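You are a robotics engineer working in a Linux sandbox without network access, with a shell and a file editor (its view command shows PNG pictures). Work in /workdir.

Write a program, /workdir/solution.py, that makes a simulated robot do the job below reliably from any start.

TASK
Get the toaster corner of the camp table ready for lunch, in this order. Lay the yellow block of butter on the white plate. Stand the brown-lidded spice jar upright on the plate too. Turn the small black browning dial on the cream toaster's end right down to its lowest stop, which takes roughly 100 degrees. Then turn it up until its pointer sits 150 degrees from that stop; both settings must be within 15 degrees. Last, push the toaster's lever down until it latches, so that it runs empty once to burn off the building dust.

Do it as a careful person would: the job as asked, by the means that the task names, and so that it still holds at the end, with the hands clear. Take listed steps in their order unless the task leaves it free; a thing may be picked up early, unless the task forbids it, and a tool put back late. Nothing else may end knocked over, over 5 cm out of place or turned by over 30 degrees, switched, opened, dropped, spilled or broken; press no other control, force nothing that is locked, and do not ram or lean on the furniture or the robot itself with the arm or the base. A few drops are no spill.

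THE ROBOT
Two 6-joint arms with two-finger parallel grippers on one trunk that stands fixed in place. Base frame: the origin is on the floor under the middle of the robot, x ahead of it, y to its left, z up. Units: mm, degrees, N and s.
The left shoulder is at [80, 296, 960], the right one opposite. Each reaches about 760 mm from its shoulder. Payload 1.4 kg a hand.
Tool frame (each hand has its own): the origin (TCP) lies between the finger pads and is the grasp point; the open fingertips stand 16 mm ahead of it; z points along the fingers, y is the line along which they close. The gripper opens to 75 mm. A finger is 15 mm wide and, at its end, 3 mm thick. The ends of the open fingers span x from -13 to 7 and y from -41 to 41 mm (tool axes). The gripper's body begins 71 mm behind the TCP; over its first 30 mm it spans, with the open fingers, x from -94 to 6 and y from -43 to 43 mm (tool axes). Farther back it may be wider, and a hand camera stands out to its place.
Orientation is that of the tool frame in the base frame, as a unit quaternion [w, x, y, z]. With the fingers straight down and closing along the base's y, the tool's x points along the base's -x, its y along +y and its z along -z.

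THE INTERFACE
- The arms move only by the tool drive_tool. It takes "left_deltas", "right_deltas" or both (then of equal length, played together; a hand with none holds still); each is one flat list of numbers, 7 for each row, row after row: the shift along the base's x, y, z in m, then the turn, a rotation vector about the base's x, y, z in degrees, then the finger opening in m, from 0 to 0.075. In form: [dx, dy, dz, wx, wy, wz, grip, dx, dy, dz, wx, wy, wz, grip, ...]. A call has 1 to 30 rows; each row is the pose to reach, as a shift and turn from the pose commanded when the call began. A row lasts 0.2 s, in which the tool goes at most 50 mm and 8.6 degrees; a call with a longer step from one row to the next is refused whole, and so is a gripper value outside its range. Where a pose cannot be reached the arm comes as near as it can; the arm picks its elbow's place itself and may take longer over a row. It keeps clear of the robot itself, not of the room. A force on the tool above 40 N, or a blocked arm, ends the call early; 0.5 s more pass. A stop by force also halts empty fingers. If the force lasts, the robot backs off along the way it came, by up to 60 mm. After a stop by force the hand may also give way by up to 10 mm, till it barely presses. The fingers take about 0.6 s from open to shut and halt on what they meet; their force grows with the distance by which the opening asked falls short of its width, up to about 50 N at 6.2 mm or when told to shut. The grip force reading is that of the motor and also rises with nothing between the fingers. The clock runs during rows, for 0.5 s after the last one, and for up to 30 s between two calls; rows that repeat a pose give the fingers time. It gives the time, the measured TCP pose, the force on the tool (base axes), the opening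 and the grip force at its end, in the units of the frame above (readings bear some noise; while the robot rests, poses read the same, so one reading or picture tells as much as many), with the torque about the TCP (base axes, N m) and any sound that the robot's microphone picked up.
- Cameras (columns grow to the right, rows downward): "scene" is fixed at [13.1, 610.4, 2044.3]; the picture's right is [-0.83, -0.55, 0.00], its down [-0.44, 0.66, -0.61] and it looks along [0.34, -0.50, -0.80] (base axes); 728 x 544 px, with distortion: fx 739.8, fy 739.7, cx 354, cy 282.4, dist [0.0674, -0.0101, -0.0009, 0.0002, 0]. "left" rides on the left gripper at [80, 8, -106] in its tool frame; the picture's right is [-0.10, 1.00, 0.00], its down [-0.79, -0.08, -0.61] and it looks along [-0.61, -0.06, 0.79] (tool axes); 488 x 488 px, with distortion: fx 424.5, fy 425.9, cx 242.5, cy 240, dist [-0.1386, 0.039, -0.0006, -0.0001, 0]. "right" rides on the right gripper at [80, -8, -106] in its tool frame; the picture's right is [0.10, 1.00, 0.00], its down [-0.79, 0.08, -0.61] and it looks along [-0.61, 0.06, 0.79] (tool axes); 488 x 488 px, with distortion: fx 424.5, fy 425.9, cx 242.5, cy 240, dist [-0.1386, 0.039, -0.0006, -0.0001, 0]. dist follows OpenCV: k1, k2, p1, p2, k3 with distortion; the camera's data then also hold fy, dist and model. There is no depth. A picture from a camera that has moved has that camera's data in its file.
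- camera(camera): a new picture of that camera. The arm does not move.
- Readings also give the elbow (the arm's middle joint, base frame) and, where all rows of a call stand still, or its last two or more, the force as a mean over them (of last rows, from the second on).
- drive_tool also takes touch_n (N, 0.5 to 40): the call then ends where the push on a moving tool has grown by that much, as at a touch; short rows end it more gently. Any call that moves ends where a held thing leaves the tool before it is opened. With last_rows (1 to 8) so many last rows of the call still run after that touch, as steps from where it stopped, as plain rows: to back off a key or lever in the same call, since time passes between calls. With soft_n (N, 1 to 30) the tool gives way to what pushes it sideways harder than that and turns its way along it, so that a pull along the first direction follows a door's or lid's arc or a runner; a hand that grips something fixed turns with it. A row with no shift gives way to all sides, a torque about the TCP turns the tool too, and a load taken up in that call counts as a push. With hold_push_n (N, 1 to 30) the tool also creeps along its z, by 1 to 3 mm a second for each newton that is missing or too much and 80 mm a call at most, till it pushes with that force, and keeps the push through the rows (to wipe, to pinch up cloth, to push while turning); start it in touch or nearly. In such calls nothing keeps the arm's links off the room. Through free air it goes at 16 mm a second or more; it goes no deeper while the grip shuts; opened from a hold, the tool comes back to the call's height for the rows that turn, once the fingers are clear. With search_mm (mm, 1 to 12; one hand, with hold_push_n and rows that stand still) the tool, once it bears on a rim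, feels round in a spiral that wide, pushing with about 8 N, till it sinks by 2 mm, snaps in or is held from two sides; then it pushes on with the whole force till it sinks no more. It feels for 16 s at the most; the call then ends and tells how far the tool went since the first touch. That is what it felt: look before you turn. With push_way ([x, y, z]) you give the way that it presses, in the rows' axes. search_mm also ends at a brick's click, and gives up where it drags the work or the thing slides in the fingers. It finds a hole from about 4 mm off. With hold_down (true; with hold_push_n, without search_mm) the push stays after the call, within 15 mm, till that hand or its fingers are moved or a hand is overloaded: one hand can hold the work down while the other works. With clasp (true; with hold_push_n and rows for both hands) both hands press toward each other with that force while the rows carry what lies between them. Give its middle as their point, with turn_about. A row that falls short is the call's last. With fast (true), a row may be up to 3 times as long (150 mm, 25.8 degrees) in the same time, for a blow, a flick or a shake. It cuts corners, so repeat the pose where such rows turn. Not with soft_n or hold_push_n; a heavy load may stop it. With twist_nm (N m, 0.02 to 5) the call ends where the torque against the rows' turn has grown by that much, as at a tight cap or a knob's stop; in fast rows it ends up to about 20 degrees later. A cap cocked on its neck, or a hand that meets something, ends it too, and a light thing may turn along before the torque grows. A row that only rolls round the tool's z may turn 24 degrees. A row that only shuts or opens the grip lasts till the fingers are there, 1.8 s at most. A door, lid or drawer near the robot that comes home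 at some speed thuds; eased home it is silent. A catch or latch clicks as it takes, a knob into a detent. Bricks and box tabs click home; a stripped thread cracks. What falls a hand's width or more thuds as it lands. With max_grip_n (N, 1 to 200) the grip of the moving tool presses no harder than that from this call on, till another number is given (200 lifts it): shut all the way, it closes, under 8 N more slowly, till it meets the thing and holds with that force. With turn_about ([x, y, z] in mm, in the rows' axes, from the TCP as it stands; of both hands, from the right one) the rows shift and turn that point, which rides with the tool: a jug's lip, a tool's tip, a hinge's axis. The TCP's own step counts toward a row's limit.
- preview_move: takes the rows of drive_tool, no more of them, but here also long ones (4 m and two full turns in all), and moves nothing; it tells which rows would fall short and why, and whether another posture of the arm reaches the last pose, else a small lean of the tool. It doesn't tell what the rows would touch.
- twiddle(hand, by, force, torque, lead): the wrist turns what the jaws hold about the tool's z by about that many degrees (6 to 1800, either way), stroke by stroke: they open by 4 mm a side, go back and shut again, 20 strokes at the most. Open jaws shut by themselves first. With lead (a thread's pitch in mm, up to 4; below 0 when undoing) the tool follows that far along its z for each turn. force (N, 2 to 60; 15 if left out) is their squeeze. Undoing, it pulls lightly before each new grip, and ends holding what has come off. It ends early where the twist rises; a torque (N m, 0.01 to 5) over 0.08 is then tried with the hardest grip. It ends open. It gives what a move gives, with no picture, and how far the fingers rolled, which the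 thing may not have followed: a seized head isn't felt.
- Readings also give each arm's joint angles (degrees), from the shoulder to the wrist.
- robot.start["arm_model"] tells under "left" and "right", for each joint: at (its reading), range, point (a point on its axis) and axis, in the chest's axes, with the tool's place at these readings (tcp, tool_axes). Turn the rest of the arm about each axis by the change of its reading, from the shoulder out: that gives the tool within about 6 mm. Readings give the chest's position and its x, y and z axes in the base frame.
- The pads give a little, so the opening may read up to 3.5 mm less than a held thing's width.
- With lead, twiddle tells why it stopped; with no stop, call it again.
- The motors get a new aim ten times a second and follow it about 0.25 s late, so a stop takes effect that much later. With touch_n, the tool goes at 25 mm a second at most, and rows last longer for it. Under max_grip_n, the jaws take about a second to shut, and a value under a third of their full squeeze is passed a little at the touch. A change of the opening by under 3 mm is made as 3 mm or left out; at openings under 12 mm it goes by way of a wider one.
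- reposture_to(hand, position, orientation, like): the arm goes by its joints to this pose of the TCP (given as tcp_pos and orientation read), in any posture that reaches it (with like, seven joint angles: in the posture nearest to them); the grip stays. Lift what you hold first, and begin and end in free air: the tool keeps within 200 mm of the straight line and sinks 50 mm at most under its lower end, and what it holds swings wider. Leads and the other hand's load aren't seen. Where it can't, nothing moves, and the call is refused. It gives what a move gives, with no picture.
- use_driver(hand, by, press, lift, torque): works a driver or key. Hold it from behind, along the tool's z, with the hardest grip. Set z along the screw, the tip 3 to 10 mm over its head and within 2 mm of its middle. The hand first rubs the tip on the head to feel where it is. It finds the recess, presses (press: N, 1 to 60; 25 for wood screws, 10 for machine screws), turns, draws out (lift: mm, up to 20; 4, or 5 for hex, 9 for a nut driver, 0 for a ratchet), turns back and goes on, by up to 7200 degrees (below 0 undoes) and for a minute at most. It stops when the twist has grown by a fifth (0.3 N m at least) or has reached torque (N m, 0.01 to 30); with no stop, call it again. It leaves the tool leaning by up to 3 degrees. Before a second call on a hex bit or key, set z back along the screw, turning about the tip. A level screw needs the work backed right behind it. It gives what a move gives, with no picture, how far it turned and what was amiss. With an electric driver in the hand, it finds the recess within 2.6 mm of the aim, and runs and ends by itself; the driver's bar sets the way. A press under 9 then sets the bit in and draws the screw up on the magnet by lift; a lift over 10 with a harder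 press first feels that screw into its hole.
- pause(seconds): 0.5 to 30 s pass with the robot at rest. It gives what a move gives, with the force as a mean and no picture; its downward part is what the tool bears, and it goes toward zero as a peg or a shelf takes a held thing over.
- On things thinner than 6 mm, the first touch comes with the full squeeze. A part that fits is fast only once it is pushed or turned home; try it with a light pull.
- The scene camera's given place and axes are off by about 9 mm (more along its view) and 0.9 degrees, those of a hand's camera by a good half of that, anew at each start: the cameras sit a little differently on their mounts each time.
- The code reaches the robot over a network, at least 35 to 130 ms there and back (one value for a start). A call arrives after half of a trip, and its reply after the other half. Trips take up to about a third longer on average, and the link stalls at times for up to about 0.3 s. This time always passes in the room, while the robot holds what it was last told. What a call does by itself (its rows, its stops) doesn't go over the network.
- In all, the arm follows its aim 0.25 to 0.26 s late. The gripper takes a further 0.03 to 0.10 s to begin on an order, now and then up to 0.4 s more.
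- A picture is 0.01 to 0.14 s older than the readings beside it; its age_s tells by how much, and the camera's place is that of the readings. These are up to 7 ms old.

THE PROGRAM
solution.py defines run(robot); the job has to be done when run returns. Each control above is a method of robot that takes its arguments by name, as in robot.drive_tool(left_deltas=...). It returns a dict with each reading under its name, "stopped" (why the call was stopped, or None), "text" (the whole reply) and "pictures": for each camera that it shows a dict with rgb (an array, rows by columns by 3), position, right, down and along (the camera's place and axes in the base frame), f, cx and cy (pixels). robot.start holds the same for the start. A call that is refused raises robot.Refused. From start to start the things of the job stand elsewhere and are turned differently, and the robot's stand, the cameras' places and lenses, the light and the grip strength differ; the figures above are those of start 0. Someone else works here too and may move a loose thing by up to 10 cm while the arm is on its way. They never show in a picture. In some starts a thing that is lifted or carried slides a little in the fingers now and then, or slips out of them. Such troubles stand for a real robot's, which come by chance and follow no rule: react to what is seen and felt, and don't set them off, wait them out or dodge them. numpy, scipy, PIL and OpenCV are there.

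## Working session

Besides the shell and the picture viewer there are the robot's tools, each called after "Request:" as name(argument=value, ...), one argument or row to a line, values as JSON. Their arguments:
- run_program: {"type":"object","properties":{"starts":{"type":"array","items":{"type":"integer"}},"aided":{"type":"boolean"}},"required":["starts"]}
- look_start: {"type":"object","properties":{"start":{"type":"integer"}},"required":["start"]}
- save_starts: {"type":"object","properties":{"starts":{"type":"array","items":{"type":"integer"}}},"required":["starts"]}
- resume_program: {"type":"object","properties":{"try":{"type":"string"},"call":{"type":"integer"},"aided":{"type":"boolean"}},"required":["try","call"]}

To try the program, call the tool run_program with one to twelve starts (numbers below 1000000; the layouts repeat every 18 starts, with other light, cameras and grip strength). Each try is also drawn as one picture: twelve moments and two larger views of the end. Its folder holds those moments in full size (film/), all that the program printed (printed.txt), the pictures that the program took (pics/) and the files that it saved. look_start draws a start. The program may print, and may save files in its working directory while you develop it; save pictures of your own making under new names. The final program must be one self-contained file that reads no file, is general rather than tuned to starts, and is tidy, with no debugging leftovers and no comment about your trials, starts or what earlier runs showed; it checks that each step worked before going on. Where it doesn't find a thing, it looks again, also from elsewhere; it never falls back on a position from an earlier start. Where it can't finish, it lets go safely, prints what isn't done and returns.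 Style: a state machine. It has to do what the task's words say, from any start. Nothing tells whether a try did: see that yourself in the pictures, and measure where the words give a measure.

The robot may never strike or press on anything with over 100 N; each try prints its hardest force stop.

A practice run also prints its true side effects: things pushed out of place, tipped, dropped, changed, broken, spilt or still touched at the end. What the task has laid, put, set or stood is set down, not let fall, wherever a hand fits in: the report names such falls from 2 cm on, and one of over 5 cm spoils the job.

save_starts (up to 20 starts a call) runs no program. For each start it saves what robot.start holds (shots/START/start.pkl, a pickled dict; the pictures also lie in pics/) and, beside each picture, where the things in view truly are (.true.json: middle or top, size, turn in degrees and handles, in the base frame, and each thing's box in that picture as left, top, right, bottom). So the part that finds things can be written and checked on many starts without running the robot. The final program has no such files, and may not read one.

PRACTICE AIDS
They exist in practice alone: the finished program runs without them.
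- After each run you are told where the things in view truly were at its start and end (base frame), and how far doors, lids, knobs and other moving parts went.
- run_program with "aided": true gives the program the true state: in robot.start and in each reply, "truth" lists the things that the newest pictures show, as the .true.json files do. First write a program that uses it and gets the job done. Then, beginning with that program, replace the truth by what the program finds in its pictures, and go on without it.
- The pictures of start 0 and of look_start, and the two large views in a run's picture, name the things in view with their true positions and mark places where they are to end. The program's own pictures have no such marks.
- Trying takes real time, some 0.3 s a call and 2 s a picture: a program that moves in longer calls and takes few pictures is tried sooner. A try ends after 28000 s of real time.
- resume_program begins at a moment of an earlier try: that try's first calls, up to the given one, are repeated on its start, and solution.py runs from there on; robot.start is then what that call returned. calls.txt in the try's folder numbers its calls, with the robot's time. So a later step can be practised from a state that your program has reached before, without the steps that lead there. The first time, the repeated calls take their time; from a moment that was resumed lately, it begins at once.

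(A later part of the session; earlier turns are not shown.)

```bash
cd /workdir; cat src/10_head.py src/20_vision.py
```

```text
"""Gets the toaster corner ready: butter and spice jar onto the plate, dial set, lever latched.

The scene camera tells roughly where things are. The hand cameras, calibrated on their own
fingertips, guide the last stretch of each move. Units are mm and degrees, in the base frame.
"""
from contextlib import suppress
from dataclasses import dataclass
from enum import Enum, auto
from functools import cached_property
from itertools import product

import cv2
import numpy as np
from scipy.spatial.transform import Rotation

# ---------------------------------------------------------------------------- geometry

X, Y, Z = np.eye(3)
norm = np.linalg.norm


def turn(vector):
    """The rotation matrix of a rotation vector in degrees; also of a stack of them."""
    vector = np.array(vector, float)
    matrices = Rotation.from_rotvec(vector.reshape(-1, 3), degrees=True).as_matrix()
    return matrices.reshape(vector.shape + (3,))


def turn_vector(matrix):
    return Rotation.from_matrix(np.array(matrix)).as_rotvec(degrees=True)


def about(axis, angle):
    return turn(np.multiply.outer(angle, axis))


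def wrap(angle, period=360.0):
    return (angle + period / 2) % period - period / 2


def bearing(vector):
    return np.degrees(np.arctan2(vector[..., 1], vector[..., 0]))


def lattice(*ranges):
    """All points of a grid, from one list of values for each axis."""
    return np.stack(np.meshgrid(*ranges, indexing="ij"), -1).reshape(-1, len(ranges)).astype(float)


def span(reach, step):
    return np.arange(-(reach // step), reach // step + 1) * step


class Pose:
    """A rigid frame, or a stack of them."""

    def __init__(self, p=(0, 0, 0), R=np.eye(3)):
        shape = np.broadcast_shapes(np.shape(p)[:-1], np.shape(R)[:-2])
        self.p, self.R = p + np.zeros(shape + (3,)), R + np.zeros(shape + (3, 3))

    def __call__(self, points):
        return np.asarray(points) @ self.R.swapaxes(-1, -2) + self.p[..., None, :]

    def __mul__(self, other):
        return Pose((self.R @ other.p[..., None])[..., 0] + self.p, self.R @ other.R)

    def __getitem__(self, index):
        index = index if isinstance(index, tuple) else (index,)
        return Pose(self.p[(*index, slice(None))], self.R[(*index, slice(None), slice(None))])

    def inverse(self):
        return Pose(R=self.R.swapaxes(-1, -2)) * Pose(-self.p)

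    def shifted(self, shift):
        return Pose(self.p + shift, self.R)

    def backed(self, distance):
        """Drawn back along its own z."""
        return self.shifted(-distance * self.R[..., 2])

    def nudged(self, step):
        """Shifted by step[:3] and turned about its own origin by step[3:]."""
        return Pose(self.p + step[..., :3], turn(step[..., 3:]) @ self.R)

    def step_to(self, other):
        return np.concatenate([other.p - self.p, turn_vector(other.R @ self.R.swapaxes(-1, -2))], -1)

    @property
    def yaw(self):
        return bearing(self.R[..., 0])


def line(*poses, pace=15.0):
    """Poses along straight legs through the given ones, about pace mm or pace / 5 degrees apart."""
    legs = []
    for start, end in zip(poses, poses[1:]):
        step = start.step_to(end)
        count = int(max(norm(step[:3]), 5 * norm(step[3:])) / pace) + 1
        legs.append(start.nudged(np.linspace(step / count, step, count)))
    return Pose(np.vstack([leg.p for leg in legs]), np.vstack([leg.R for leg in legs]))


def pointing(heading, pitch):
    """The hand's orientation with the fingers pitched down from level and closing sideways."""
    return about(Z, heading) @ about(Y, np.add(pitch, 90.0))


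def box(low, high, bevel=0.0):
    """The corners of a box, with its edges bevelled."""
    low, high = np.array(low, float), np.array(high, float)
    insets = bevel * (1 - np.eye(3)) if bevel else [np.zeros(3)]
    return np.array([c for d in insets for c in product(*zip(low + d, high - d))])


def drum(axis, rings, centre=(0, 0, 0), count=28):
    """Points on a round body about a coordinate axis; rings are (place on the axis, radius)."""
    a = np.arange(count) * 2 * np.pi / count
    points = np.vstack([np.c_[np.full(count, h), r * np.cos(a), r * np.sin(a)] for h, r in rings])
    return np.roll(points, axis, axis=1) + centre


@dataclass(frozen=True)
class Solid:
    """A box from low to high; with two coordinates, a ring about z from (radius, z) to (radius, z)."""
    low: tuple
    high: tuple
    rounding: float = 0.0

    def distance(self, points):
        if len(self.low) == 2:
            points = np.stack([np.hypot(points[..., 0], points[..., 1]), points[..., 2]], -1)
        gaps = np.maximum(self.low - points, points - self.high) + self.rounding
        return norm(np.maximum(gaps, 0), axis=-1) + np.minimum(gaps.max(-1), 0) - self.rounding


# ---------------------------------------------------------------------------- the things

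@dataclass(frozen=True, eq=False)
class Model:
    """Convex parts that stand out from their surroundings in one of a View's colour maps."""
    parts: list
    colour: str
    contrast: float     # a clear edge has at least this step in the colour map
    margin: float       # how far inside and outside the outline the coarse search looks
    agreement: tuple = (0.65, 0.65)     # the share of the outline in sight that must lie on edges, near and far

    @cached_property
    def middle(self):
        return np.vstack(self.parts).mean(0)


@dataclass(frozen=True, eq=False)
class Thing:
    """Its frame has z up and its origin on the table: under its middle, or under the toaster's dial."""
    name: str
    model: Model
    solids: list
    yaws: tuple = (0,)          # the turns that look different
    grips: Pose = None          # the ways to hold it
    width: float = 0.0          # between the fingers
    squeeze: float = 0.0        # N
    skim: float = 0.0           # how high it is carried over the bare table
    skin: np.ndarray = None     # points on its surface that must clear other things


TABLE_Z = 880.0
WORK_LOW, WORK_HIGH = (280.0, -340.0), (780.0, 340.0)
WELL_HEIGHT, WELL_RADIUS = 6.0, 75.0
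DIAL = Pose((0, 0, 38))
DIAL_DEPTH, DIAL_WIDTH = 10.3, 23.0
LEVER_KNOB = Solid((-27.3, 13.5, 152.4), (-5.0, 46.5, 162.0))
LEVER_TRAVEL = 76.0

PANEL_PARTS = [drum(0, [(-DIAL_DEPTH, 10.2), (1 - DIAL_DEPTH, 11.2), (0, 11.5)], DIAL.p),
               drum(0, [(-3.7, 5.6), (-3, 6.3), (0, 6.3)], DIAL.p + 60 * Y),
               box((-1.1, 26.5, 72.3), (-1, 33.5, 150))]
LEVER_PART = box(LEVER_KNOB.low, LEVER_KNOB.high, bevel=1.8)
SLOT_PARTS = [box((51.2, y, 189.9), (216.5, y + 30, 190)) for y in (-12.6, 43.2)]
TOASTER_END = Model(PANEL_PARTS + [LEVER_PART], "dark", 0.3, 3.0)
PANEL = Model(PANEL_PARTS, "dark", 0.3, 3.0)

CASE = Solid((0, -55, -30), (270, 115, 190), rounding=28.0)
MICROWAVE = Solid((-275, 350, 0), (200, 900, 278))
MICROWAVE_CONTROLS = Solid((-320, 385, 50), (-270, 900, 230))
COUNTER = Solid((-330, -1500, -400), (600, -290, 35))
TABLE_EDGE = -275.0     # from the toaster's end
LID = drum(2, [(85.5, 18.6), (101, 18.6), (102.5, 17.2)])
JAR_SKIN = drum(2, [(0, 21.5), (30, 21.5), (103, 21.5)], count=10)
LYING = Pose((-51.5, 0, 21.5), about(Y, 90.0))      # the jar's frame in that of the fallen jar


def grips_at(places, headings, pitches):
    place, heading, pitch = lattice(range(len(places)), headings, pitches).T
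    return Pose(np.array(places, float)[place.astype(int)], pointing(heading, pitch))


TABLE = Thing("table", None, [Solid((-300, -1000, -400), (600, 1000, 0))])
FURNITURE = Thing("furniture", None, [MICROWAVE, MICROWAVE_CONTROLS, COUNTER])
TOASTER = Thing("toaster", Model(SLOT_PARTS + [LEVER_PART], "dark", 0.5, 5.0, (0.5, 0.5)), [CASE], yaws=(-6, 0, 6))
LEVER = Thing("lever", Model([LEVER_PART], "dark", 0.3, 3.0), [LEVER_KNOB])
PLATE = Thing("plate", Model([drum(2, [(23, 134), (25, 134)], count=72)], "bright", 0.06, 6.0, (0.4, 0.4)),
              [Solid((-100, 0), (100, WELL_HEIGHT)), Solid((88, 0), (135, 25))])
BUTTER = Thing("butter", Model([box((-50, -27.5, 0), (50, 27.5, 36), bevel=2.2)], "yellow", 0.12, 5.0, (0.4, 0.4)),
               [Solid((-50, -27.5, 0), (50, 27.5, 36))], yaws=tuple(range(0, 180, 10)),
               grips=grips_at([(x, 0, 25) for x in (-9, 0, 9)], (-10, 0, 10, 170, 180, 190),
                              (40, 45, 50, 57, 65, 75, 87)),
               width=55.0, squeeze=5.0, skim=20.0, skin=lattice(span(50, 25), span(27.5, 27.5), (0, 36)))
JAR = Thing("jar", Model([LID], "brown", 0.12, 4.0, (0.45, 0.7)), [Solid((-21.5, 0), (21.5, 103))],
            grips=grips_at([(0, 0, 50), (0, 0, 58)], range(0, 360, 15), (30, 35, 40, 50, 60, 75)),
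            width=43.0, squeeze=25.0, skim=5.0, skin=JAR_SKIN)
FALLEN_JAR = Thing("fallen jar", Model([LYING(LID)], "brown", 0.12, 4.0, (0.4, 0.5)),
                   [Solid((-51.5, -21.5, 0), (51.5, 21.5, 43), rounding=10.0)], yaws=tuple(range(0, 360, 10)),
                   grips=grips_at([(6, 0, 25)], (-20, -10, 0, 10, 20, 160, 170, 180, 190, 200),
                                  (40, 45, 50, 55, 60, 70)),
                   width=43.0, squeeze=25.0, skim=20.0, skin=LYING(JAR_SKIN))

# Points of a finger in the tool frame, as (x, distance from the pad's face, z).
FINGERTIP = [(7, 0, 16), (7, 2.8, 16), (-4.1, 0, 16), (-4.1, 2.8, 16), (5.6, 0, -6), (5.6, 8, -6), (-22.3, 0, -6)]
FINGER_ROOT = [(6, 0, -3), (6, 8, -3), (-21, 0, -3), (-97, 0, -49), (-97, 0, -86), (7, 0, -86), (7, 30, -62)]


def finger_pair(points, opening):
    return [(np.array(points, float) + opening / 2 * Y) * [1, side, 1] for side in (1, -1)]


# ---------------------------------------------------------------------------- seeing

def sample(image, pixels):
    """The image's values at rows of sub-pixel places; nan outside it."""
    return cv2.remap(image, np.asarray(pixels, np.float32), None, cv2.INTER_LINEAR,
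                     borderMode=cv2.BORDER_CONSTANT, borderValue=np.nan)


def camera_of(picture):
    u, _, vt = np.linalg.svd(np.c_[picture["right"], picture["down"], picture["along"]])
    return Pose(picture["position"], u @ vt)


class View:
    """One picture, seen from a camera pose and balanced on a given white or else on the table top."""

    def __init__(self, picture, camera, white=None):
        self.camera = camera
        self.focal = np.array([picture["f"], picture.get("fy", picture["f"])])
        self.centre = np.array([picture["cx"], picture["cy"]])
        self.lens = picture.get("dist", np.zeros(5))
        rgb = cv2.GaussianBlur(np.asarray(picture["rgb"], np.float32), (0, 0), 0.7)
        self.white = self._table_colour(rgb) if white is None else white
        self.rgb = rgb / self.white
        self.hidden = np.zeros(rgb.shape[:2], np.uint8)

    def project(self, points):
        q = (points - self.camera.p) @ self.camera.R
        depth = np.maximum(q[..., 2], 1.0)
        x, y = q[..., 0] / depth, q[..., 1] / depth
        r2 = np.minimum(x * x + y * y, 1.5)
        k1, k2, p1, p2, k3 = self.lens
        gain = 1 + r2 * (k1 + r2 * (k2 + r2 * k3))
        return np.stack([x * gain + 2 * p1 * x * y + p2 * (r2 + 2 * x * x),
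                         y * gain + 2 * p2 * x * y + p1 * (r2 + 2 * y * y)], -1) * self.focal + self.centre

    def _table_colour(self, rgb):
        spots = self.project(lattice(np.arange(380, 900, 6), np.arange(-270, 270, 6), [TABLE_Z]))
        spots = spots[((spots > 0) & (spots < np.array(rgb.shape[1::-1]) - 1)).all(1)].astype(int)
        for colours in (rgb[spots[:, 1], spots[:, 0]], rgb[::4, ::4].reshape(-1, 3)):
            pale = colours[(colours.min(1) > 0.62 * colours.max(1)) & (colours.mean(1) > 90)]
            if len(pale) > 300:
                level = pale.mean(1, keepdims=True)
                return np.median(pale / level, axis=0) * np.median(level)
        return np.full(3, 170, np.float32)

    def hide(self, bodies):
        """Leaves what lies behind these convex bodies out of all fits."""
        for points in bodies:
            hull = cv2.convexHull(self.project(points).astype(np.int32))
            cv2.fillConvexPoly(self.hidden, hull, 1)
            cv2.polylines(self.hidden, [hull], True, 1, 5)

    @cached_property
    def colours(self):
        r, g, b = cv2.split(self.rgb)
        return {"bright": (r + g + b) / 3, "dark": -(r + g + b) / 3, "brown": 1.6 * (r - g - 0.15 * b),
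                "yellow": (g - b - abs(r - g)) / (np.maximum(r, g) + 0.15)}

    def colour(self, name):
        return np.where(self.hidden, np.nan, self.colours[name]).astype(np.float32)

    def outline(self, model, pose, spacing):
        """Points along the model's silhouette, in its own frame, and their outward normals in the picture."""
        points, tangents = [], []
        for part in model.parts:
            pixels = self.project(pose(part))
            first = cv2.convexHull(pixels.astype(np.float32), returnPoints=False)[:, 0]
            second = np.roll(first, -1)
            marks = np.r_[0, np.cumsum(norm(pixels[second] - pixels[first], axis=1) + 1e-6)]
            count = int(np.clip(marks[-1] / spacing, 16, 600 / spacing))
            places = np.interp((np.arange(count) + 0.5) * marks[-1] / count, marks, np.arange(len(marks)))
            side = places.astype(int)
            tangents.append(part[second[side]] - part[first[side]])
            points.append(part[first[side]] + tangents[-1] * (places - side)[:, None])
        points, tangents = np.vstack(points), np.vstack(tangents)
        run = self.project(pose(points + 0.01 * tangents)) - self.project(pose(points))
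        return points, run[:, ::-1] * [1, -1] / (norm(run, axis=1, keepdims=True) + 1e-9)

    def search(self, model, places, turns):
        """The pose, of all places and turns, whose outline shows the most contrast."""
        image, best, best_score = self.colour(model.colour), None, 0.0
        for R in turns:
            points, normals = self.outline(model, Pose(np.median(places, axis=0), R), 8.0)
            outward = model.margin * normals @ self.camera.R.T[:2]
            inside, outside = (sample(image, self.project(places[:, None] + points @ R.T + way * outward))
                               for way in (-1, 1))
            scores = np.nan_to_num(np.clip((inside - outside) / model.contrast, -1, 1.3)).mean(1)
            if scores.max() > best_score:
                best, best_score = Pose(places[scores.argmax()], R), scores.max()
        return best

    def edges(self, model, pose, reach):
        """Outline points in sight, their normals, and how far out the nearest clear edge lies (nan: none)."""
        points, normals = self.outline(model, pose, 3.0)
        offsets = span(reach + 2, 0.5)
        rays = self.project(pose(points))[:, None] + normals[:, None] * offsets[:, None]
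        profiles = sample(self.colour(model.colour), rays)
        in_sight = np.isfinite(profiles).all(1)
        steps, offsets = (profiles[:, :-6] - profiles[:, 6:])[in_sight], offsets[3:-3]
        crests = (steps[:, 1:-1] >= np.maximum(steps[:, :-2], steps[:, 2:])) * steps[:, 1:-1]
        peak = 1 + (crests * (1 - 0.5 * (offsets[1:-1] / reach) ** 2)).argmax(1)
        before, at, after = (steps[np.arange(len(steps)), peak + k] for k in (-1, 0, 1))
        clear = (at > 0.4 * model.contrast) & (at >= before) & (at >= after)
        distance = offsets[peak] + 0.25 * (before - after) / np.minimum(before - 2 * at + after, -1e-6)
        return points[in_sight], normals[in_sight], np.where(clear, distance, np.nan)

    def fit(self, model, prior, leeway):
        """Draws the outline onto the edges; leeway is how far each of six freedoms may stray from prior."""
        scale = self.focal[0] / norm(prior.p - self.camera.p)
        stiffness, step = (1.5 / np.array(leeway, float)) ** 2, np.zeros(6)
        for reach in np.round(np.linspace(max(1.5 * model.margin * scale, 4), 3, 6)):
            points, normals, distance = self.edges(model, prior.nudged(step), reach)
            clear = np.isfinite(distance)
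            points, normals = points[clear], normals[clear]
            targets = self.project(prior.nudged(step)(points)) + normals * distance[clear, None]
            for _ in range(3):
                trials = prior.nudged(step + 0.01 * np.eye(7, 6, -1))
                offs = ((self.project(trials(points)) - targets) * normals).sum(-1)
                slopes = (offs[1:] - offs[0]) / 0.01
                weighted = slopes / (1 + (3 * offs[0] / reach) ** 2)
                step -= np.linalg.solve(weighted @ slopes.T + np.diag(stiffness), weighted @ offs[0] + stiffness * step)
        return prior.nudged(step)

    def match(self, model, pose):
        """The share of the outline that is in sight, and the share of that which lies on edges."""
        distance = self.edges(model, pose, 3.0)[2]
        return len(distance) / len(self.outline(model, pose, 3.0)[0]), (abs(distance) < 1.5).sum() / (len(distance) + 1)

    def locate(self, model, places, turns, leeway, in_sight=0.35):
        """The model's pose, or None unless enough of its outline is in sight and lies on edges."""
        rough = self.search(model, places, turns)
        if rough is None:
            return None
        pose = self.fit(model, rough, leeway)
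        seen, matched = self.match(model, pose)
        needed = np.interp(norm(pose.p - self.camera.p), (200, 400), model.agreement) + 0.3 * (1 - seen)
        return pose if seen >= in_sight and matched >= needed else None

    def find_near(self, model, expected, reach, leeway, yaws=(0,), in_sight=0.35):
        """Looks for the model within reach of where it is expected, across the line of sight."""
        across = span(reach, max(0.7 * model.margin, reach / 25))
        places = expected.p + lattice(across, across, [0]) @ self.camera.R.T
        return self.locate(model, places, about(Z, yaws) @ expected.R, leeway, in_sight)

    def find_on_table(self, thing, leeway):
        """Looks for a thing all over the table; its pose is as the fit gives it, not set on the table."""
        places = lattice(*(np.arange(low, high, 5) for low, high in zip(WORK_LOW, WORK_HIGH)), [TABLE_Z])
        if thing.grips:
            tint = cv2.dilate(self.colours[thing.model.colour], np.ones((7, 7)))
            places = places[sample(tint, self.project(places + thing.model.middle)[None])[0] > thing.model.contrast]
        return self.locate(thing.model, places, about(Z, thing.yaws), leeway, 0.45) if len(places) else None

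    def slid_to(self, height, model, pose):
        """The pose moved along the line of sight until it stands upright at this height."""
        ray = pose([model.middle])[0] - self.camera.p
        middle = self.camera.p + ray * (height + model.middle[2] - self.camera.p[2]) / ray[2]
        upright = about(Z, pose.yaw)
        return Pose(middle - upright @ model.middle, upright)

    def pointer(self, toaster):
        """The angle of the dial's white mark, clockwise from the top as seen from outside, or None."""
        angles = np.arange(0, 360, 2.0)
        mark = lattice([-DIAL_DEPTH], (-0.5, 0, 0.5), np.arange(4.0, 9.0, 0.5))
        spots = (toaster * DIAL * Pose(R=about(X, angles)))(mark)
        levels = np.nan_to_num(sample(self.colour("bright"), self.project(spots))).mean(1)
        floor = np.median(levels)
        if levels.max() - floor < 0.15:
            return None
        near = abs(wrap(angles - angles[levels.argmax()])) < 25
        weights = near * np.maximum(levels - (levels.max() + floor) / 2, 0)
        return bearing(weights @ about(Z, angles)[..., 0])
```

```bash
cd /workdir; cat src/30_arm.py src/40_plan.py
```

```text
# ---------------------------------------------------------------------------- the arms

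SIDES = {"right": 1.0, "left": -1.0}
JOINT_RANGES = np.array([[-148, 173], [-88, 118], [2, 175], [-88, 88], [2, 178], [-110, 110]])
UPPER_ARM, FOREARM, FOREARM_BEND, WRIST_LINK = 264.0, 252.2, 13.76, 74.0
WRIST_TO_TCP = Pose((44, 0, 166.3))
JOINT_PLAY = np.array([0.17, 0.7, 0.5, 0.42, 0.27, 0.25])   # how far friction lets a joint trail its aim
ELBOW_JERK = 0.8        # the elbow sticks, then slips by about this much
PARKED = np.array([0, -40, 128, 76, 90, 0.0])
LOOKOUT = np.array([0, -40, 104, 84, 90, 0.0])
WIDE = 75.0
EMPTY_GAP = 20.0        # fingers closer than this hold neither the butter nor the jar
ROOM_ENOUGH = 25.0

# The right hand with its camera as spheres in the tool frame: x, y, z, radius. The left one is its mirror image.
HAND = np.vstack([np.c_[lattice((-80, -44, -8), span(30, 30), [-80]), np.full(9, 15)],
                  np.c_[lattice([-44], [0], (-110, -140, -170, -195)), np.full(4, 31)],
                  [(85, -8, -115, 16), (55, -6, -117, 9), (25, -4, -117, 9)]])
# A finger's surface as (x, distance from the pad's face, z), from the tip back.
FINGER_SKIN = np.array([(7, 1.5, 16), (-4, 1.5, 16), (6, 0, -6), (6, 8, -6), (-22, 0, -6),
                        (6, 0, -30), (6, 16, -30), (-22, 12, -30), (-42, 0, -28), (-70, 0, -43), (-96, 0, -48),
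                        *lattice((6, -20, -45, -70, -95), [23], (-50, -66))])
# Toward its tip a finger is placed more exactly than the rest of the arm, so its clearance counts for more.
FINGER_WEIGHTS = np.interp(FINGER_SKIN[:, 2], (-50, -6), (1.2, 2.5))
CONTACT_LAG = 16.0      # a hand that falls behind its aim by this much more has met something


def shoulder_of(side):
    return np.array([60, -300 * side, 960])


def links(side, joints):
    """The frames of the elbow, the forearm's end, the wrist centre and the TCP."""
    q1, q2, q3, q4, q5, q6 = np.moveaxis(joints, -1, 0)
    shoulder = Pose(shoulder_of(side), about(Z, side * q1)) * Pose(20 * X, about(Y, q2 - 90))
    elbow = shoulder * Pose(UPPER_ARM * X, about(Y, q3 - FOREARM_BEND))
    forearm = elbow * Pose(FOREARM * X, about(Y, q4 + FOREARM_BEND))
    wrist = forearm * Pose(WRIST_LINK * X)
    hand = wrist * Pose(R=pointing(side * (90 - q5), 0) @ about(Z, side * q6))
    return elbow, forearm, wrist, hand * WRIST_TO_TCP


def forward(side, joints):
    return links(side, joints)[-1]


def solve(side, tcp):
    """The joint angles for TCP poses, and how much reach is to spare (below zero: out of reach)."""
    wrist = (tcp * WRIST_TO_TCP.inverse()).p - shoulder_of(side)
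    heading = bearing(wrist)
    R = about(Z, -heading) @ tcp.R
    pitch = np.arctan2(-R[..., 2, 2], R[..., 0, 2])
    swing = np.degrees(np.arcsin(np.clip(R[..., 1, 2], -1, 1)))
    roll = bearing((about(Y, -90.0) @ about(Z, -swing) @ about(Y, -np.degrees(pitch)) @ R)[..., 0])
    out = np.hypot(wrist[..., 0], wrist[..., 1]) - 20 - WRIST_LINK * np.cos(pitch)
    down = -wrist[..., 2] - WRIST_LINK * np.sin(pitch)
    stretch = np.hypot(out, down)
    bend = np.arccos(np.clip((stretch ** 2 - UPPER_ARM ** 2 - FOREARM ** 2) / (2 * UPPER_ARM * FOREARM), -1, 1))
    lift = np.arctan2(down, out) - np.arctan2(FOREARM * np.sin(bend), UPPER_ARM + FOREARM * np.cos(bend))
    lift, bend, pitch = np.degrees([lift, bend, pitch])
    joints = np.stack([side * heading, lift + 90, bend + FOREARM_BEND, pitch - lift - bend - FOREARM_BEND,
                       90 - side * swing, side * roll], -1)
    to_stops = np.minimum(joints - JOINT_RANGES[:, 0], JOINT_RANGES[:, 1] - joints).min(-1)
    return joints, np.minimum(UPPER_ARM + FOREARM - stretch, 3 * to_stops)


def spheres(side, joints):
    """The arm and hand without the fingers, as centres and radii."""
    elbow, forearm, wrist, tcp = links(side, joints)
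    centres = [elbow(lattice(np.linspace(0, FOREARM, 7), [0], [0])), forearm([40 * X]),
               wrist([0 * Z, 35 * Z, 70 * Z]), tcp(HAND[:, :3] * [1, side, 1])]
    return np.concatenate(centres, -2), np.r_[np.full(7, 42), np.full(4, 34), HAND[:, 3]]


def distance_to(world, points):
    """From each point to the nearest solid of the things in the world, a dict of their poses."""
    nearest = np.full(points.shape[:-1], np.inf)
    for thing, pose in world.items():
        local = (points - pose.p) @ pose.R
        for solid in thing.solids:
            nearest = np.minimum(nearest, solid.distance(local))
    return nearest


class Trouble(Exception):
    """A step went wrong; the state machine decides how to go on."""


class Arm:
    """One arm. Its methods take true poses; error is what the cameras found the readings to be off by."""

    def __init__(self, robot, name):
        self.robot, self.name, self.side = robot, name, SIDES[name]
        self.error = np.zeros(6)
        self.opening = WIDE
        self.slack = np.zeros(6)        # where each joint's aim stands within its play
        self._take(robot.start)
        self.aim = self.joints
        self.given_mount = self.read.inverse() * camera_of(robot.start["pictures"][name])
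        self.mount = None               # the camera's pose in the tool frame, once found
        self.white = None               # the table's colour in this camera's first, wide view

    def _take(self, reply):
        self.reply = reply
        w, x, y, z = reply[f"{self.name}_orientation"]
        self.read = Pose(reply[f"{self.name}_tcp_pos"], Rotation.from_quat([x, y, z, w]).as_matrix())

    @property
    def joints(self):
        return solve(self.side, self.read)[0]

    @property
    def strain(self):
        """How far the joints' aims lie beyond them, apart from their play: the mark of a load."""
        return self.aim - self.joints - self.slack

    @property
    def lag(self):
        """The same strain, as the shift and turn of the hand."""
        return self.read.step_to(forward(self.side, self.aim - self.slack))

    @property
    def pose(self):
        return self.read.nudged(self.error)

    @property
    def gap(self):
        return self.reply[f"{self.name}_opening"]

    def solve(self, poses):
        return solve(self.side, poses.nudged(-self.error))

    def room(self, joints, world, opening=WIDE, tips=True):
        """The clearance of the arm from the world at these joint angles, with or without the fingertips."""
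        centres, radii = spheres(self.side, joints)
        first = 0 if tips else 2
        fingers = forward(self.side, joints).nudged(self.error)(np.vstack(finger_pair(FINGER_SKIN[first:], opening)))
        return np.minimum((distance_to(world, centres + self.error[:3]) - radii).min(-1),
                          (np.tile(FINGER_WEIGHTS[first:], 2) * distance_to(world, fingers)).min(-1))

    def rate(self, poses, world, opening=WIDE, tips=True, doubt=0.0):
        """For a stack of poses, the lesser of the reach to spare and the clearance beyond doubt."""
        joints, rating = self.solve(poses)
        within = rating > 0
        if within.any():
            rating[within] = np.minimum(rating[within], self.room(joints[within], world, opening, tips) - doubt)
        return np.minimum(rating, ROOM_ENOUGH)

    def follow(self, path, more_strain=0.0, **options):
        """Drives the joints along a path, leading each by its play, its strain and any more that is foreseen."""
        path = np.atleast_2d(path)
        slacks, slack = [], self.slack
        for step in np.diff(path, axis=0, prepend=[self.joints]):
            slack = np.clip(slack + 6 * step, -JOINT_PLAY, JOINT_PLAY)
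            slacks.append(slack)
        aims = path + slacks + self.strain + more_strain
        for first in range(0, len(path), 30):
            rows = forward(self.side, self.aim).step_to(forward(self.side, aims[first:first + 30]))
            rows = np.c_[rows[:, :3] / 1000, rows[:, 3:], np.full(len(rows), self.opening / 1000)]
            self._take(self.robot.drive_tool(**{f"{self.name}_deltas": rows.ravel().tolist()}, **options))
            if self.reply["stopped"]:
                self.aim, self.slack = self.joints, np.zeros(6)
                raise Trouble(f"the {self.name} arm was stopped: {self.reply['stopped']}")
            self.aim, self.slack = aims[first + len(rows) - 1], slacks[first + len(rows) - 1]

    def glide(self, *poses, pace=15.0, **options):
        """Moves the hand along straight legs."""
        joints, spare = self.solve(line(self.pose, *poses, pace=pace))
        if spare[-1] < 0:
            raise Trouble(f"the {self.name} arm cannot reach there")
        self.follow(joints, **options)

    def settle(self, pose, within=3.0, most_lag=CONTACT_LAG, **options):
        """Goes to a pose and corrects until the readings agree with it, sparing the elbow small steps."""
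        free = self.lag
        for _ in range(4):
            off = self.pose.step_to(pose)
            if norm(off[:3]) < within and norm(off[3:]) < 3:
                return
            if norm(off) > 10 or abs(self.solve(pose)[0] - self.joints)[2] > ELBOW_JERK:
                self.glide(pose, **options)
            else:
                slopes = self.read.step_to(forward(self.side, self.joints + 0.01 * np.diag([1, 1, 0, 1, 1, 1]))) / 0.01
                self.follow(self.joints + np.linalg.lstsq(slopes.T, off, rcond=0.01)[0])
            if norm((self.lag - free)[:3]) > most_lag:
                raise Trouble(f"the {self.name} hand has met something")

    def back_off(self, distance):
        """Stops pressing and draws the empty hand back along its fingers and a little up, if it can."""
        joints, spare = self.solve(line(self.pose, self.pose.backed(distance).shifted(10 * Z), pace=10.0))
        path = np.vstack([[self.joints] * 2, joints if spare.min() > 0 else self.joints])
        self.follow(path, more_strain=-np.outer(np.minimum(np.arange(1, len(path) + 1) / 3, 1), self.strain))

    def set_fingers(self, opening, squeeze=200, **options):
        self.opening = opening
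        self.follow([self.joints] * (2 if opening else 8), max_grip_n=squeeze, **options)

    def view(self):
        """A new picture from the hand's camera, with the fingers left out."""
        picture = self.robot.camera(camera=self.name)["pictures"][self.name]
        self.read = camera_of(picture) * self.given_mount.inverse()
        if self.mount is None and self.gap > 60:
            self.mount = self._find_mount(View(picture, self.pose * self.given_mount, self.white))
        view = View(picture, self.pose * (self.mount or self.given_mount), self.white)
        self.white = view.white
        view.hide(self.pose(part) for points in (FINGERTIP, FINGER_ROOT) for part in finger_pair(points, self.gap))
        return view

    def _find_mount(self, view):
        tips = Model(finger_pair(FINGERTIP, self.gap), "dark", 0.25, 1.5)
        places = self.pose.p + lattice(span(15, 1), span(15, 1), span(15, 3)) @ view.camera.R.T
        hand = view.fit(tips, view.search(tips, places, [self.pose.R]) or self.pose, (4, 4, 4, 0.4, 0.4, 0.4))
        view.hide(hand(part) for part in finger_pair(FINGER_ROOT, self.gap))
        return hand.inverse() * view.camera if view.match(tips, hand)[1] > 0.85 else None

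    def correct(self, seen, true):
        """Takes in that the hand's camera saw a thing at one pose which truly has another."""
        self.error = self.read.step_to(true * seen.inverse() * self.pose)

    def bodies(self):
        """Convex bodies that cover the arm and its fingers."""
        centres, radii = spheres(self.side, self.joints)
        ball = drum(2, [(-1, 0.5), (0, 1.15), (1, 0.5)], count=8)
        return ([centre + self.error[:3] + (radius + 10) * ball for centre, radius in zip(centres, radii)]
                + [self.pose(np.vstack(finger_pair(FINGER_SKIN, self.gap + 10)))])

    def joint_line(self, *stops):
        legs = [np.linspace(a, b, int(abs(b - a).sum() / 4.5) + 2)[1:] for a, b in zip(stops, stops[1:])]
        return np.vstack(legs)

    def travel(self, goal, world):
        """Takes the empty hand to these joint angles by a way that keeps clear of the world."""
        self.aim = self.joints + self.slack + np.clip(self.strain, -1, 1)   # a free hand bears no load
        ends = np.array([self.joints, goal])
        start_room, goal_room = self.room(ends, world, self.opening)
        needed = min(start_room - 2, max(goal_room - 2, 0), ROOM_ENOUGH)
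        for vias in [[]] + [[via] for via in sorted(self.waypoints(ends), key=lambda v: abs(ends - v).sum())]:
            path = self.joint_line(self.joints, *vias, goal)
            if self.room(path, world, self.opening).min() >= needed:
                return self.follow(path)
        raise Trouble(f"the {self.name} arm finds no clear way")

    def waypoints(self, ends):
        """Postures nearer to the shoulder or higher than the ends of a way and its middle."""
        found = []
        for joints in (*ends, ends.mean(0), PARKED):
            out, up = lattice((0, -50, -110, -180), (0, 50, 110)).T
            tcp = forward(self.side, joints)
            vias, spare = solve(self.side, tcp.shifted(np.c_[out, 0 * out, up] @ about(Z, self.side * joints[0]).T))
            found.extend(vias[spare > 10])
        return found


# ---------------------------------------------------------------------------- planning

HOVER = 75.0            # how far back from a grip the hand stops to look
CARRY_HEIGHT = 42.0     # of a thing's foot above the table, to cross the plate's rim
ROOM_GOOD = 11.0
TIP_GAP = 1.5           # between the fingertips and the case, at the dial
DIAL_OPENING = 38.0
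LEVER_SPOT = np.array([-14.5, 30.0, 162.0])     # where the lever is pressed
BUTTER_OFFSET = 28.0    # from the middle of the plate, to leave room for the jar


def without(world, thing):
    return {other: pose for other, pose in world.items() if other is not thing}


@dataclass
class Transfer:
    """Which arm takes a thing where, with what grip (the hand's pose in the thing's frame)."""
    arm: Arm
    thing: Thing
    grip: Pose
    goal: Pose
    rating: float


def squared(thing, grips):
    """The grips once the closing fingers have turned a long thing square to themselves."""
    skew = 0.0 if thing is JAR else wrap(bearing(grips.R[..., 1]) - 90, 180)
    return Pose(grips.p, about(Z, -skew) @ grips.R)


def raised(thing, poses, height):
    """The poses with the thing's lowest point at this height above the table."""
    return poses.shifted((TABLE_Z + height - poses(thing.skin)[..., 2:].min(-2)) * Z)


def edge_risk(world, poses):
    """How much too near the table's front edge these places are for a thing that may topple."""
    return np.maximum(TABLE_EDGE + 150 - (world[TABLE].inverse() * poses).p[..., 0], 0)


def carry_way(arm, world, thing, grip, start, goal):
    """The best way for a held thing: its rating, a part that skims the table, and a raised part up to the goal."""
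    rest = without(world, thing)

    def rate(way):
        room = distance_to(without(rest, TABLE), way(thing.skin)).min(-1)
        return np.minimum(arm.rate(way * grip, rest, thing.width), 1.5 * room)

    across = np.cross(Z, goal.p - start.p) / max(norm(goal.p - start.p), 1.0)
    best = -np.inf, None, None
    for aside in (0, 45, -45, 90, -90, 140, -140):
        way = line(start, start, start.nudged(start.step_to(goal) / 2).shifted(aside * across), goal, pace=25.0)
        low = raised(thing, way, thing.skim)
        room = np.minimum.accumulate(rate(low))
        count = (room > np.clip(room[0] - 2, 0, ROOM_GOOD + 4)).sum()
        gate = max(count - 1, 0)
        for height in (thing.skim, CARRY_HEIGHT, 70.0, 130.0):
            high = raised(thing, way[gate:], height)
            rating = min(rate(high).min(), room[gate] if count else np.inf)
            rating -= 0.02 * abs(aside) + max(0.02 * height, 0.2 * (height - CARRY_HEIGHT))
            if thing is JAR and height > thing.skim:
                rating -= 0.06 * edge_risk(world, high[0])
            if rating > best[0]:
                best = rating, low[:count], high
            if rating > ROOM_GOOD:
                break
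        if best[0] > ROOM_ENOUGH - 4:
            break
    return best


def rate_holds(arm, world, poses, grips):
    """For each pose of a thing and each grip, the room that the arm has on its way in."""
    hands = poses[..., None] * grips
    rating = arm.rate(hands, world)
    for back in np.linspace(0, HOVER, 4)[1:]:
        usable = rating > 0
        rating[usable] = np.minimum(rating[usable], arm.rate(hands[usable].backed(back), world, doubt=back / 15))
    return rating


def plan_transfer(arms, world, thing, all_grips, goals, merits, leads_on=lambda plan: True):
    """The transfer to one of the goals that leaves the most room, or None; merits rank the goals."""
    start, options = world[thing], []
    merits = merits - 0.03 * norm(start.step_to(goals)[:, 3:], axis=1)
    for arm in arms:
        pick = rate_holds(arm, world, start, all_grips)
        grips, pick = all_grips[pick > 0], pick[pick > 0]
        if len(pick):
            holds = squared(thing, grips)
            place = rate_holds(arm, without(world, thing), goals, holds)
            rating = np.minimum(pick, place)
            strays = norm(grips.p - thing.grips.p.min(0) * Z, axis=1) + 0.4 * norm(grips.step_to(holds), axis=1)
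            bonus = 0.1 * (pick + place) - 0.5 * strays - 3 * grips.R[:, 2, 2] + merits[:, None]
            for k, g in enumerate(np.where(rating > 0, rating + bonus, -np.inf).argmax(1)):
                if rating[k, g] > 0:
                    options.append((Transfer(arm, thing, grips[g], goals[k], rating[k, g]), bonus[k, g]))
    best, best_score = None, -np.inf
    for plan, bonus in sorted(options, key=lambda option: -option[0].rating - option[1])[:30]:
        if plan.rating + bonus > best_score:
            hold = squared(thing, plan.grip)
            carry = carry_way(plan.arm, world, thing, hold, start * plan.grip * hold.inverse(), plan.goal)[0]
            plan.rating = min(plan.rating, carry + 4)
            if plan.rating > 0 and plan.rating + bonus > best_score and leads_on(plan):
                best, best_score = plan, plan.rating + bonus
    return best


def table_goals(world, thing, posture=Pose()):
    """Free poses for a thing on the table, and their merits."""
    x, y, yaw = lattice((-225, -180, -135, -90), range(-190, 111, 50), range(0, 360, 20)).T
    spots = world[TABLE] * Pose(np.c_[x, y, 0 * x], about(Z, yaw)) * posture
    outlines = spots(thing.skin) * [1, 1, 0] + (TABLE_Z + 24) * Z
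    spots = spots[distance_to(without(world, thing), outlines).min(-1) > 20]
    ways = norm(spots.p - world[thing].p, axis=1) + 2 * norm(spots.p - world[PLATE].p, axis=1)
    return spots, -0.015 * ways - (0.0 if thing is BUTTER else 0.06) * edge_risk(world, spots)


def proper_goals(world, thing):
    """Poses where a thing belongs, and their merits: in the plate's well, or for the fallen jar upright."""
    well = world[PLATE].p + WELL_HEIGHT * Z
    if thing is FALLEN_JAR:
        return table_goals(world, thing, LYING.inverse())
    if thing is JAR:
        return Pose(roomiest_spot(world)[0], about(Z, np.arange(0, 360, 15))), np.zeros(24)
    yaw, side = lattice(range(0, 360, 10), (-1, 1)).T
    turns = about(Z, yaw)
    away = side[:, None] * turns[..., 1]
    to_jar = world[JAR].p - well
    return Pose(well + BUTTER_OFFSET * away, turns), -4 * away @ to_jar / max(norm(to_jar), 1.0)


def plan_relay(arms, world, thing, goals, merits):
    """A transfer to a free spot on the table from where the thing goes on to the goals more easily."""
    rest, grips = without(world, thing), thing.grips
    spots, nearness = table_goals(world, thing)
    places = np.array([rate_holds(arm, rest, goals, squared(thing, grips)) for arm in arms])
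    onward = np.max([np.minimum(rate_holds(arm, rest, spots, grips), place.max(0)).max(1)
                     for arm, place in zip(arms, places)], axis=0)
    good, open_goals = onward > ROOM_GOOD, places.max((0, 2)) > ROOM_GOOD
    if not good.any():
        return None

    def leads_on(plan):
        second = plan_transfer(arms, {**world, thing: plan.goal}, thing, grips, goals[open_goals], merits[open_goals])
        return second is not None and second.rating > ROOM_GOOD

    return plan_transfer(arms, world, thing, grips, spots[good], (0.7 * onward + nearness)[good], leads_on)


def plan_clearing(arms, world):
    """A transfer that takes the jar out of the way to the butter, or None if it is not in the way."""
    def access(world):
        return max(rate_holds(arm, world, world[BUTTER], BUTTER.grips).max() for arm in arms)

    now = access(world)
    if now > ROOM_GOOD or access(without(world, JAR)) < now + 4:
        return None
    spots, nearness = table_goals(world, JAR)
    gains = {place: access({**world, JAR: Pose(place)}) - now for place in set(map(tuple, spots.p))}
    gain = np.array([gains[tuple(place)] for place in spots.p])
    return plan_transfer(arms, world, JAR, JAR.grips, spots[gain > 3], (gain + nearness)[gain > 3])


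def plan_next(arms, world, thing):
    """The next transfer that gets a thing toward where it belongs, or None."""
    clearing = plan_clearing(arms, world) if thing is BUTTER else None
    if clearing and clearing.rating > ROOM_GOOD:
        return clearing
    goals, merits = proper_goals(world, thing)
    plan = plan_transfer(arms, world, thing, thing.grips, goals, merits)
    if plan is None or plan.rating < ROOM_GOOD:
        relay = plan_relay(arms, world, thing, goals, merits)
        if relay and (plan is None or relay.rating > plan.rating + 3):
            return relay
    return plan


def roomiest_spot(world):
    """The place in the plate's well that is farthest from the butter and the rim, and how far."""
    offsets = lattice(span(56, 4), span(56, 4), [0])
    spots = world[PLATE].p + WELL_HEIGHT * Z + offsets
    free = np.minimum(distance_to({BUTTER: world[BUTTER]}, spots + 15 * Z), WELL_RADIUS - norm(offsets, axis=1))
    return spots[free.argmax()], free.max()


def dial_hold(toaster, tilt, swing):
    """The hand at the dial, tilted off its axis and swung about it, the fingertips just short of the case."""
    R = pointing(0, tilt)
    hold = Pose((-TIP_GAP, 0, -4) - R @ FINGERTIP[2], R)
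    return toaster * DIAL * Pose(R=about(X, swing)) * hold


def plan_strokes(arms, world):
    """The arm, the tilt and the range of swings that turn the dial farthest in one stroke, or None."""
    toaster, swings = world[TOASTER], span(90, 2.5)
    best, best_score = None, 0.0
    for arm, tilt, room in product(arms, range(20, 48, 2), (2, 4, 6, 8, 11)):
        hands = dial_hold(toaster, tilt, swings)
        free = np.minimum(arm.rate(hands, world, DIAL_OPENING, tips=False), arm.solve(hands)[1] / 2) > room
        for run in np.split(swings[free], np.flatnonzero(np.diff(swings[free]) > 3) + 1):
            score = np.interp(np.ptp(run), (12, 24, 45), (0, 20, 27)) + room - 0.1 * tilt if len(run) > 5 else 0.0
            if score > best_score:
                best, best_score = (arm, tilt, run[0], run[-1]), score
    return best


def plan_push(arms, world):
    """The arm, its pose for a look at the toaster's end and that with its fingertips on the lever, or None."""
    toaster = world[TOASTER]
    heading, pitch = lattice(span(40, 5), np.arange(5, 41, 2.5)).T
    R = pointing(heading, pitch)
    hands = toaster * Pose(LEVER_SPOT - R @ FINGERTIP[0], R)
    forearm = WRIST_TO_TCP.shifted(WRIST_LINK * Z)
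    looks = hands.shifted(8 * Z) * forearm.inverse() * Pose(R=about(Y, 20.0)) * forearm
    ways = hands[:, None].shifted(np.outer(np.linspace(-LEVER_TRAVEL, 8, 5), Z))
    ratings = np.array([np.minimum(arm.rate(ways, without(world, LEVER), 0.0, tips=False).min(1),
                                   arm.rate(looks, world, doubt=5.0)) for arm in arms])
    which, best = np.unravel_index((ratings - 0.1 * abs(heading) + 0.2 * pitch).argmax(), ratings.shape)
    return (arms[which], looks[best], hands[best]) if ratings[which, best] > 0 else None
```

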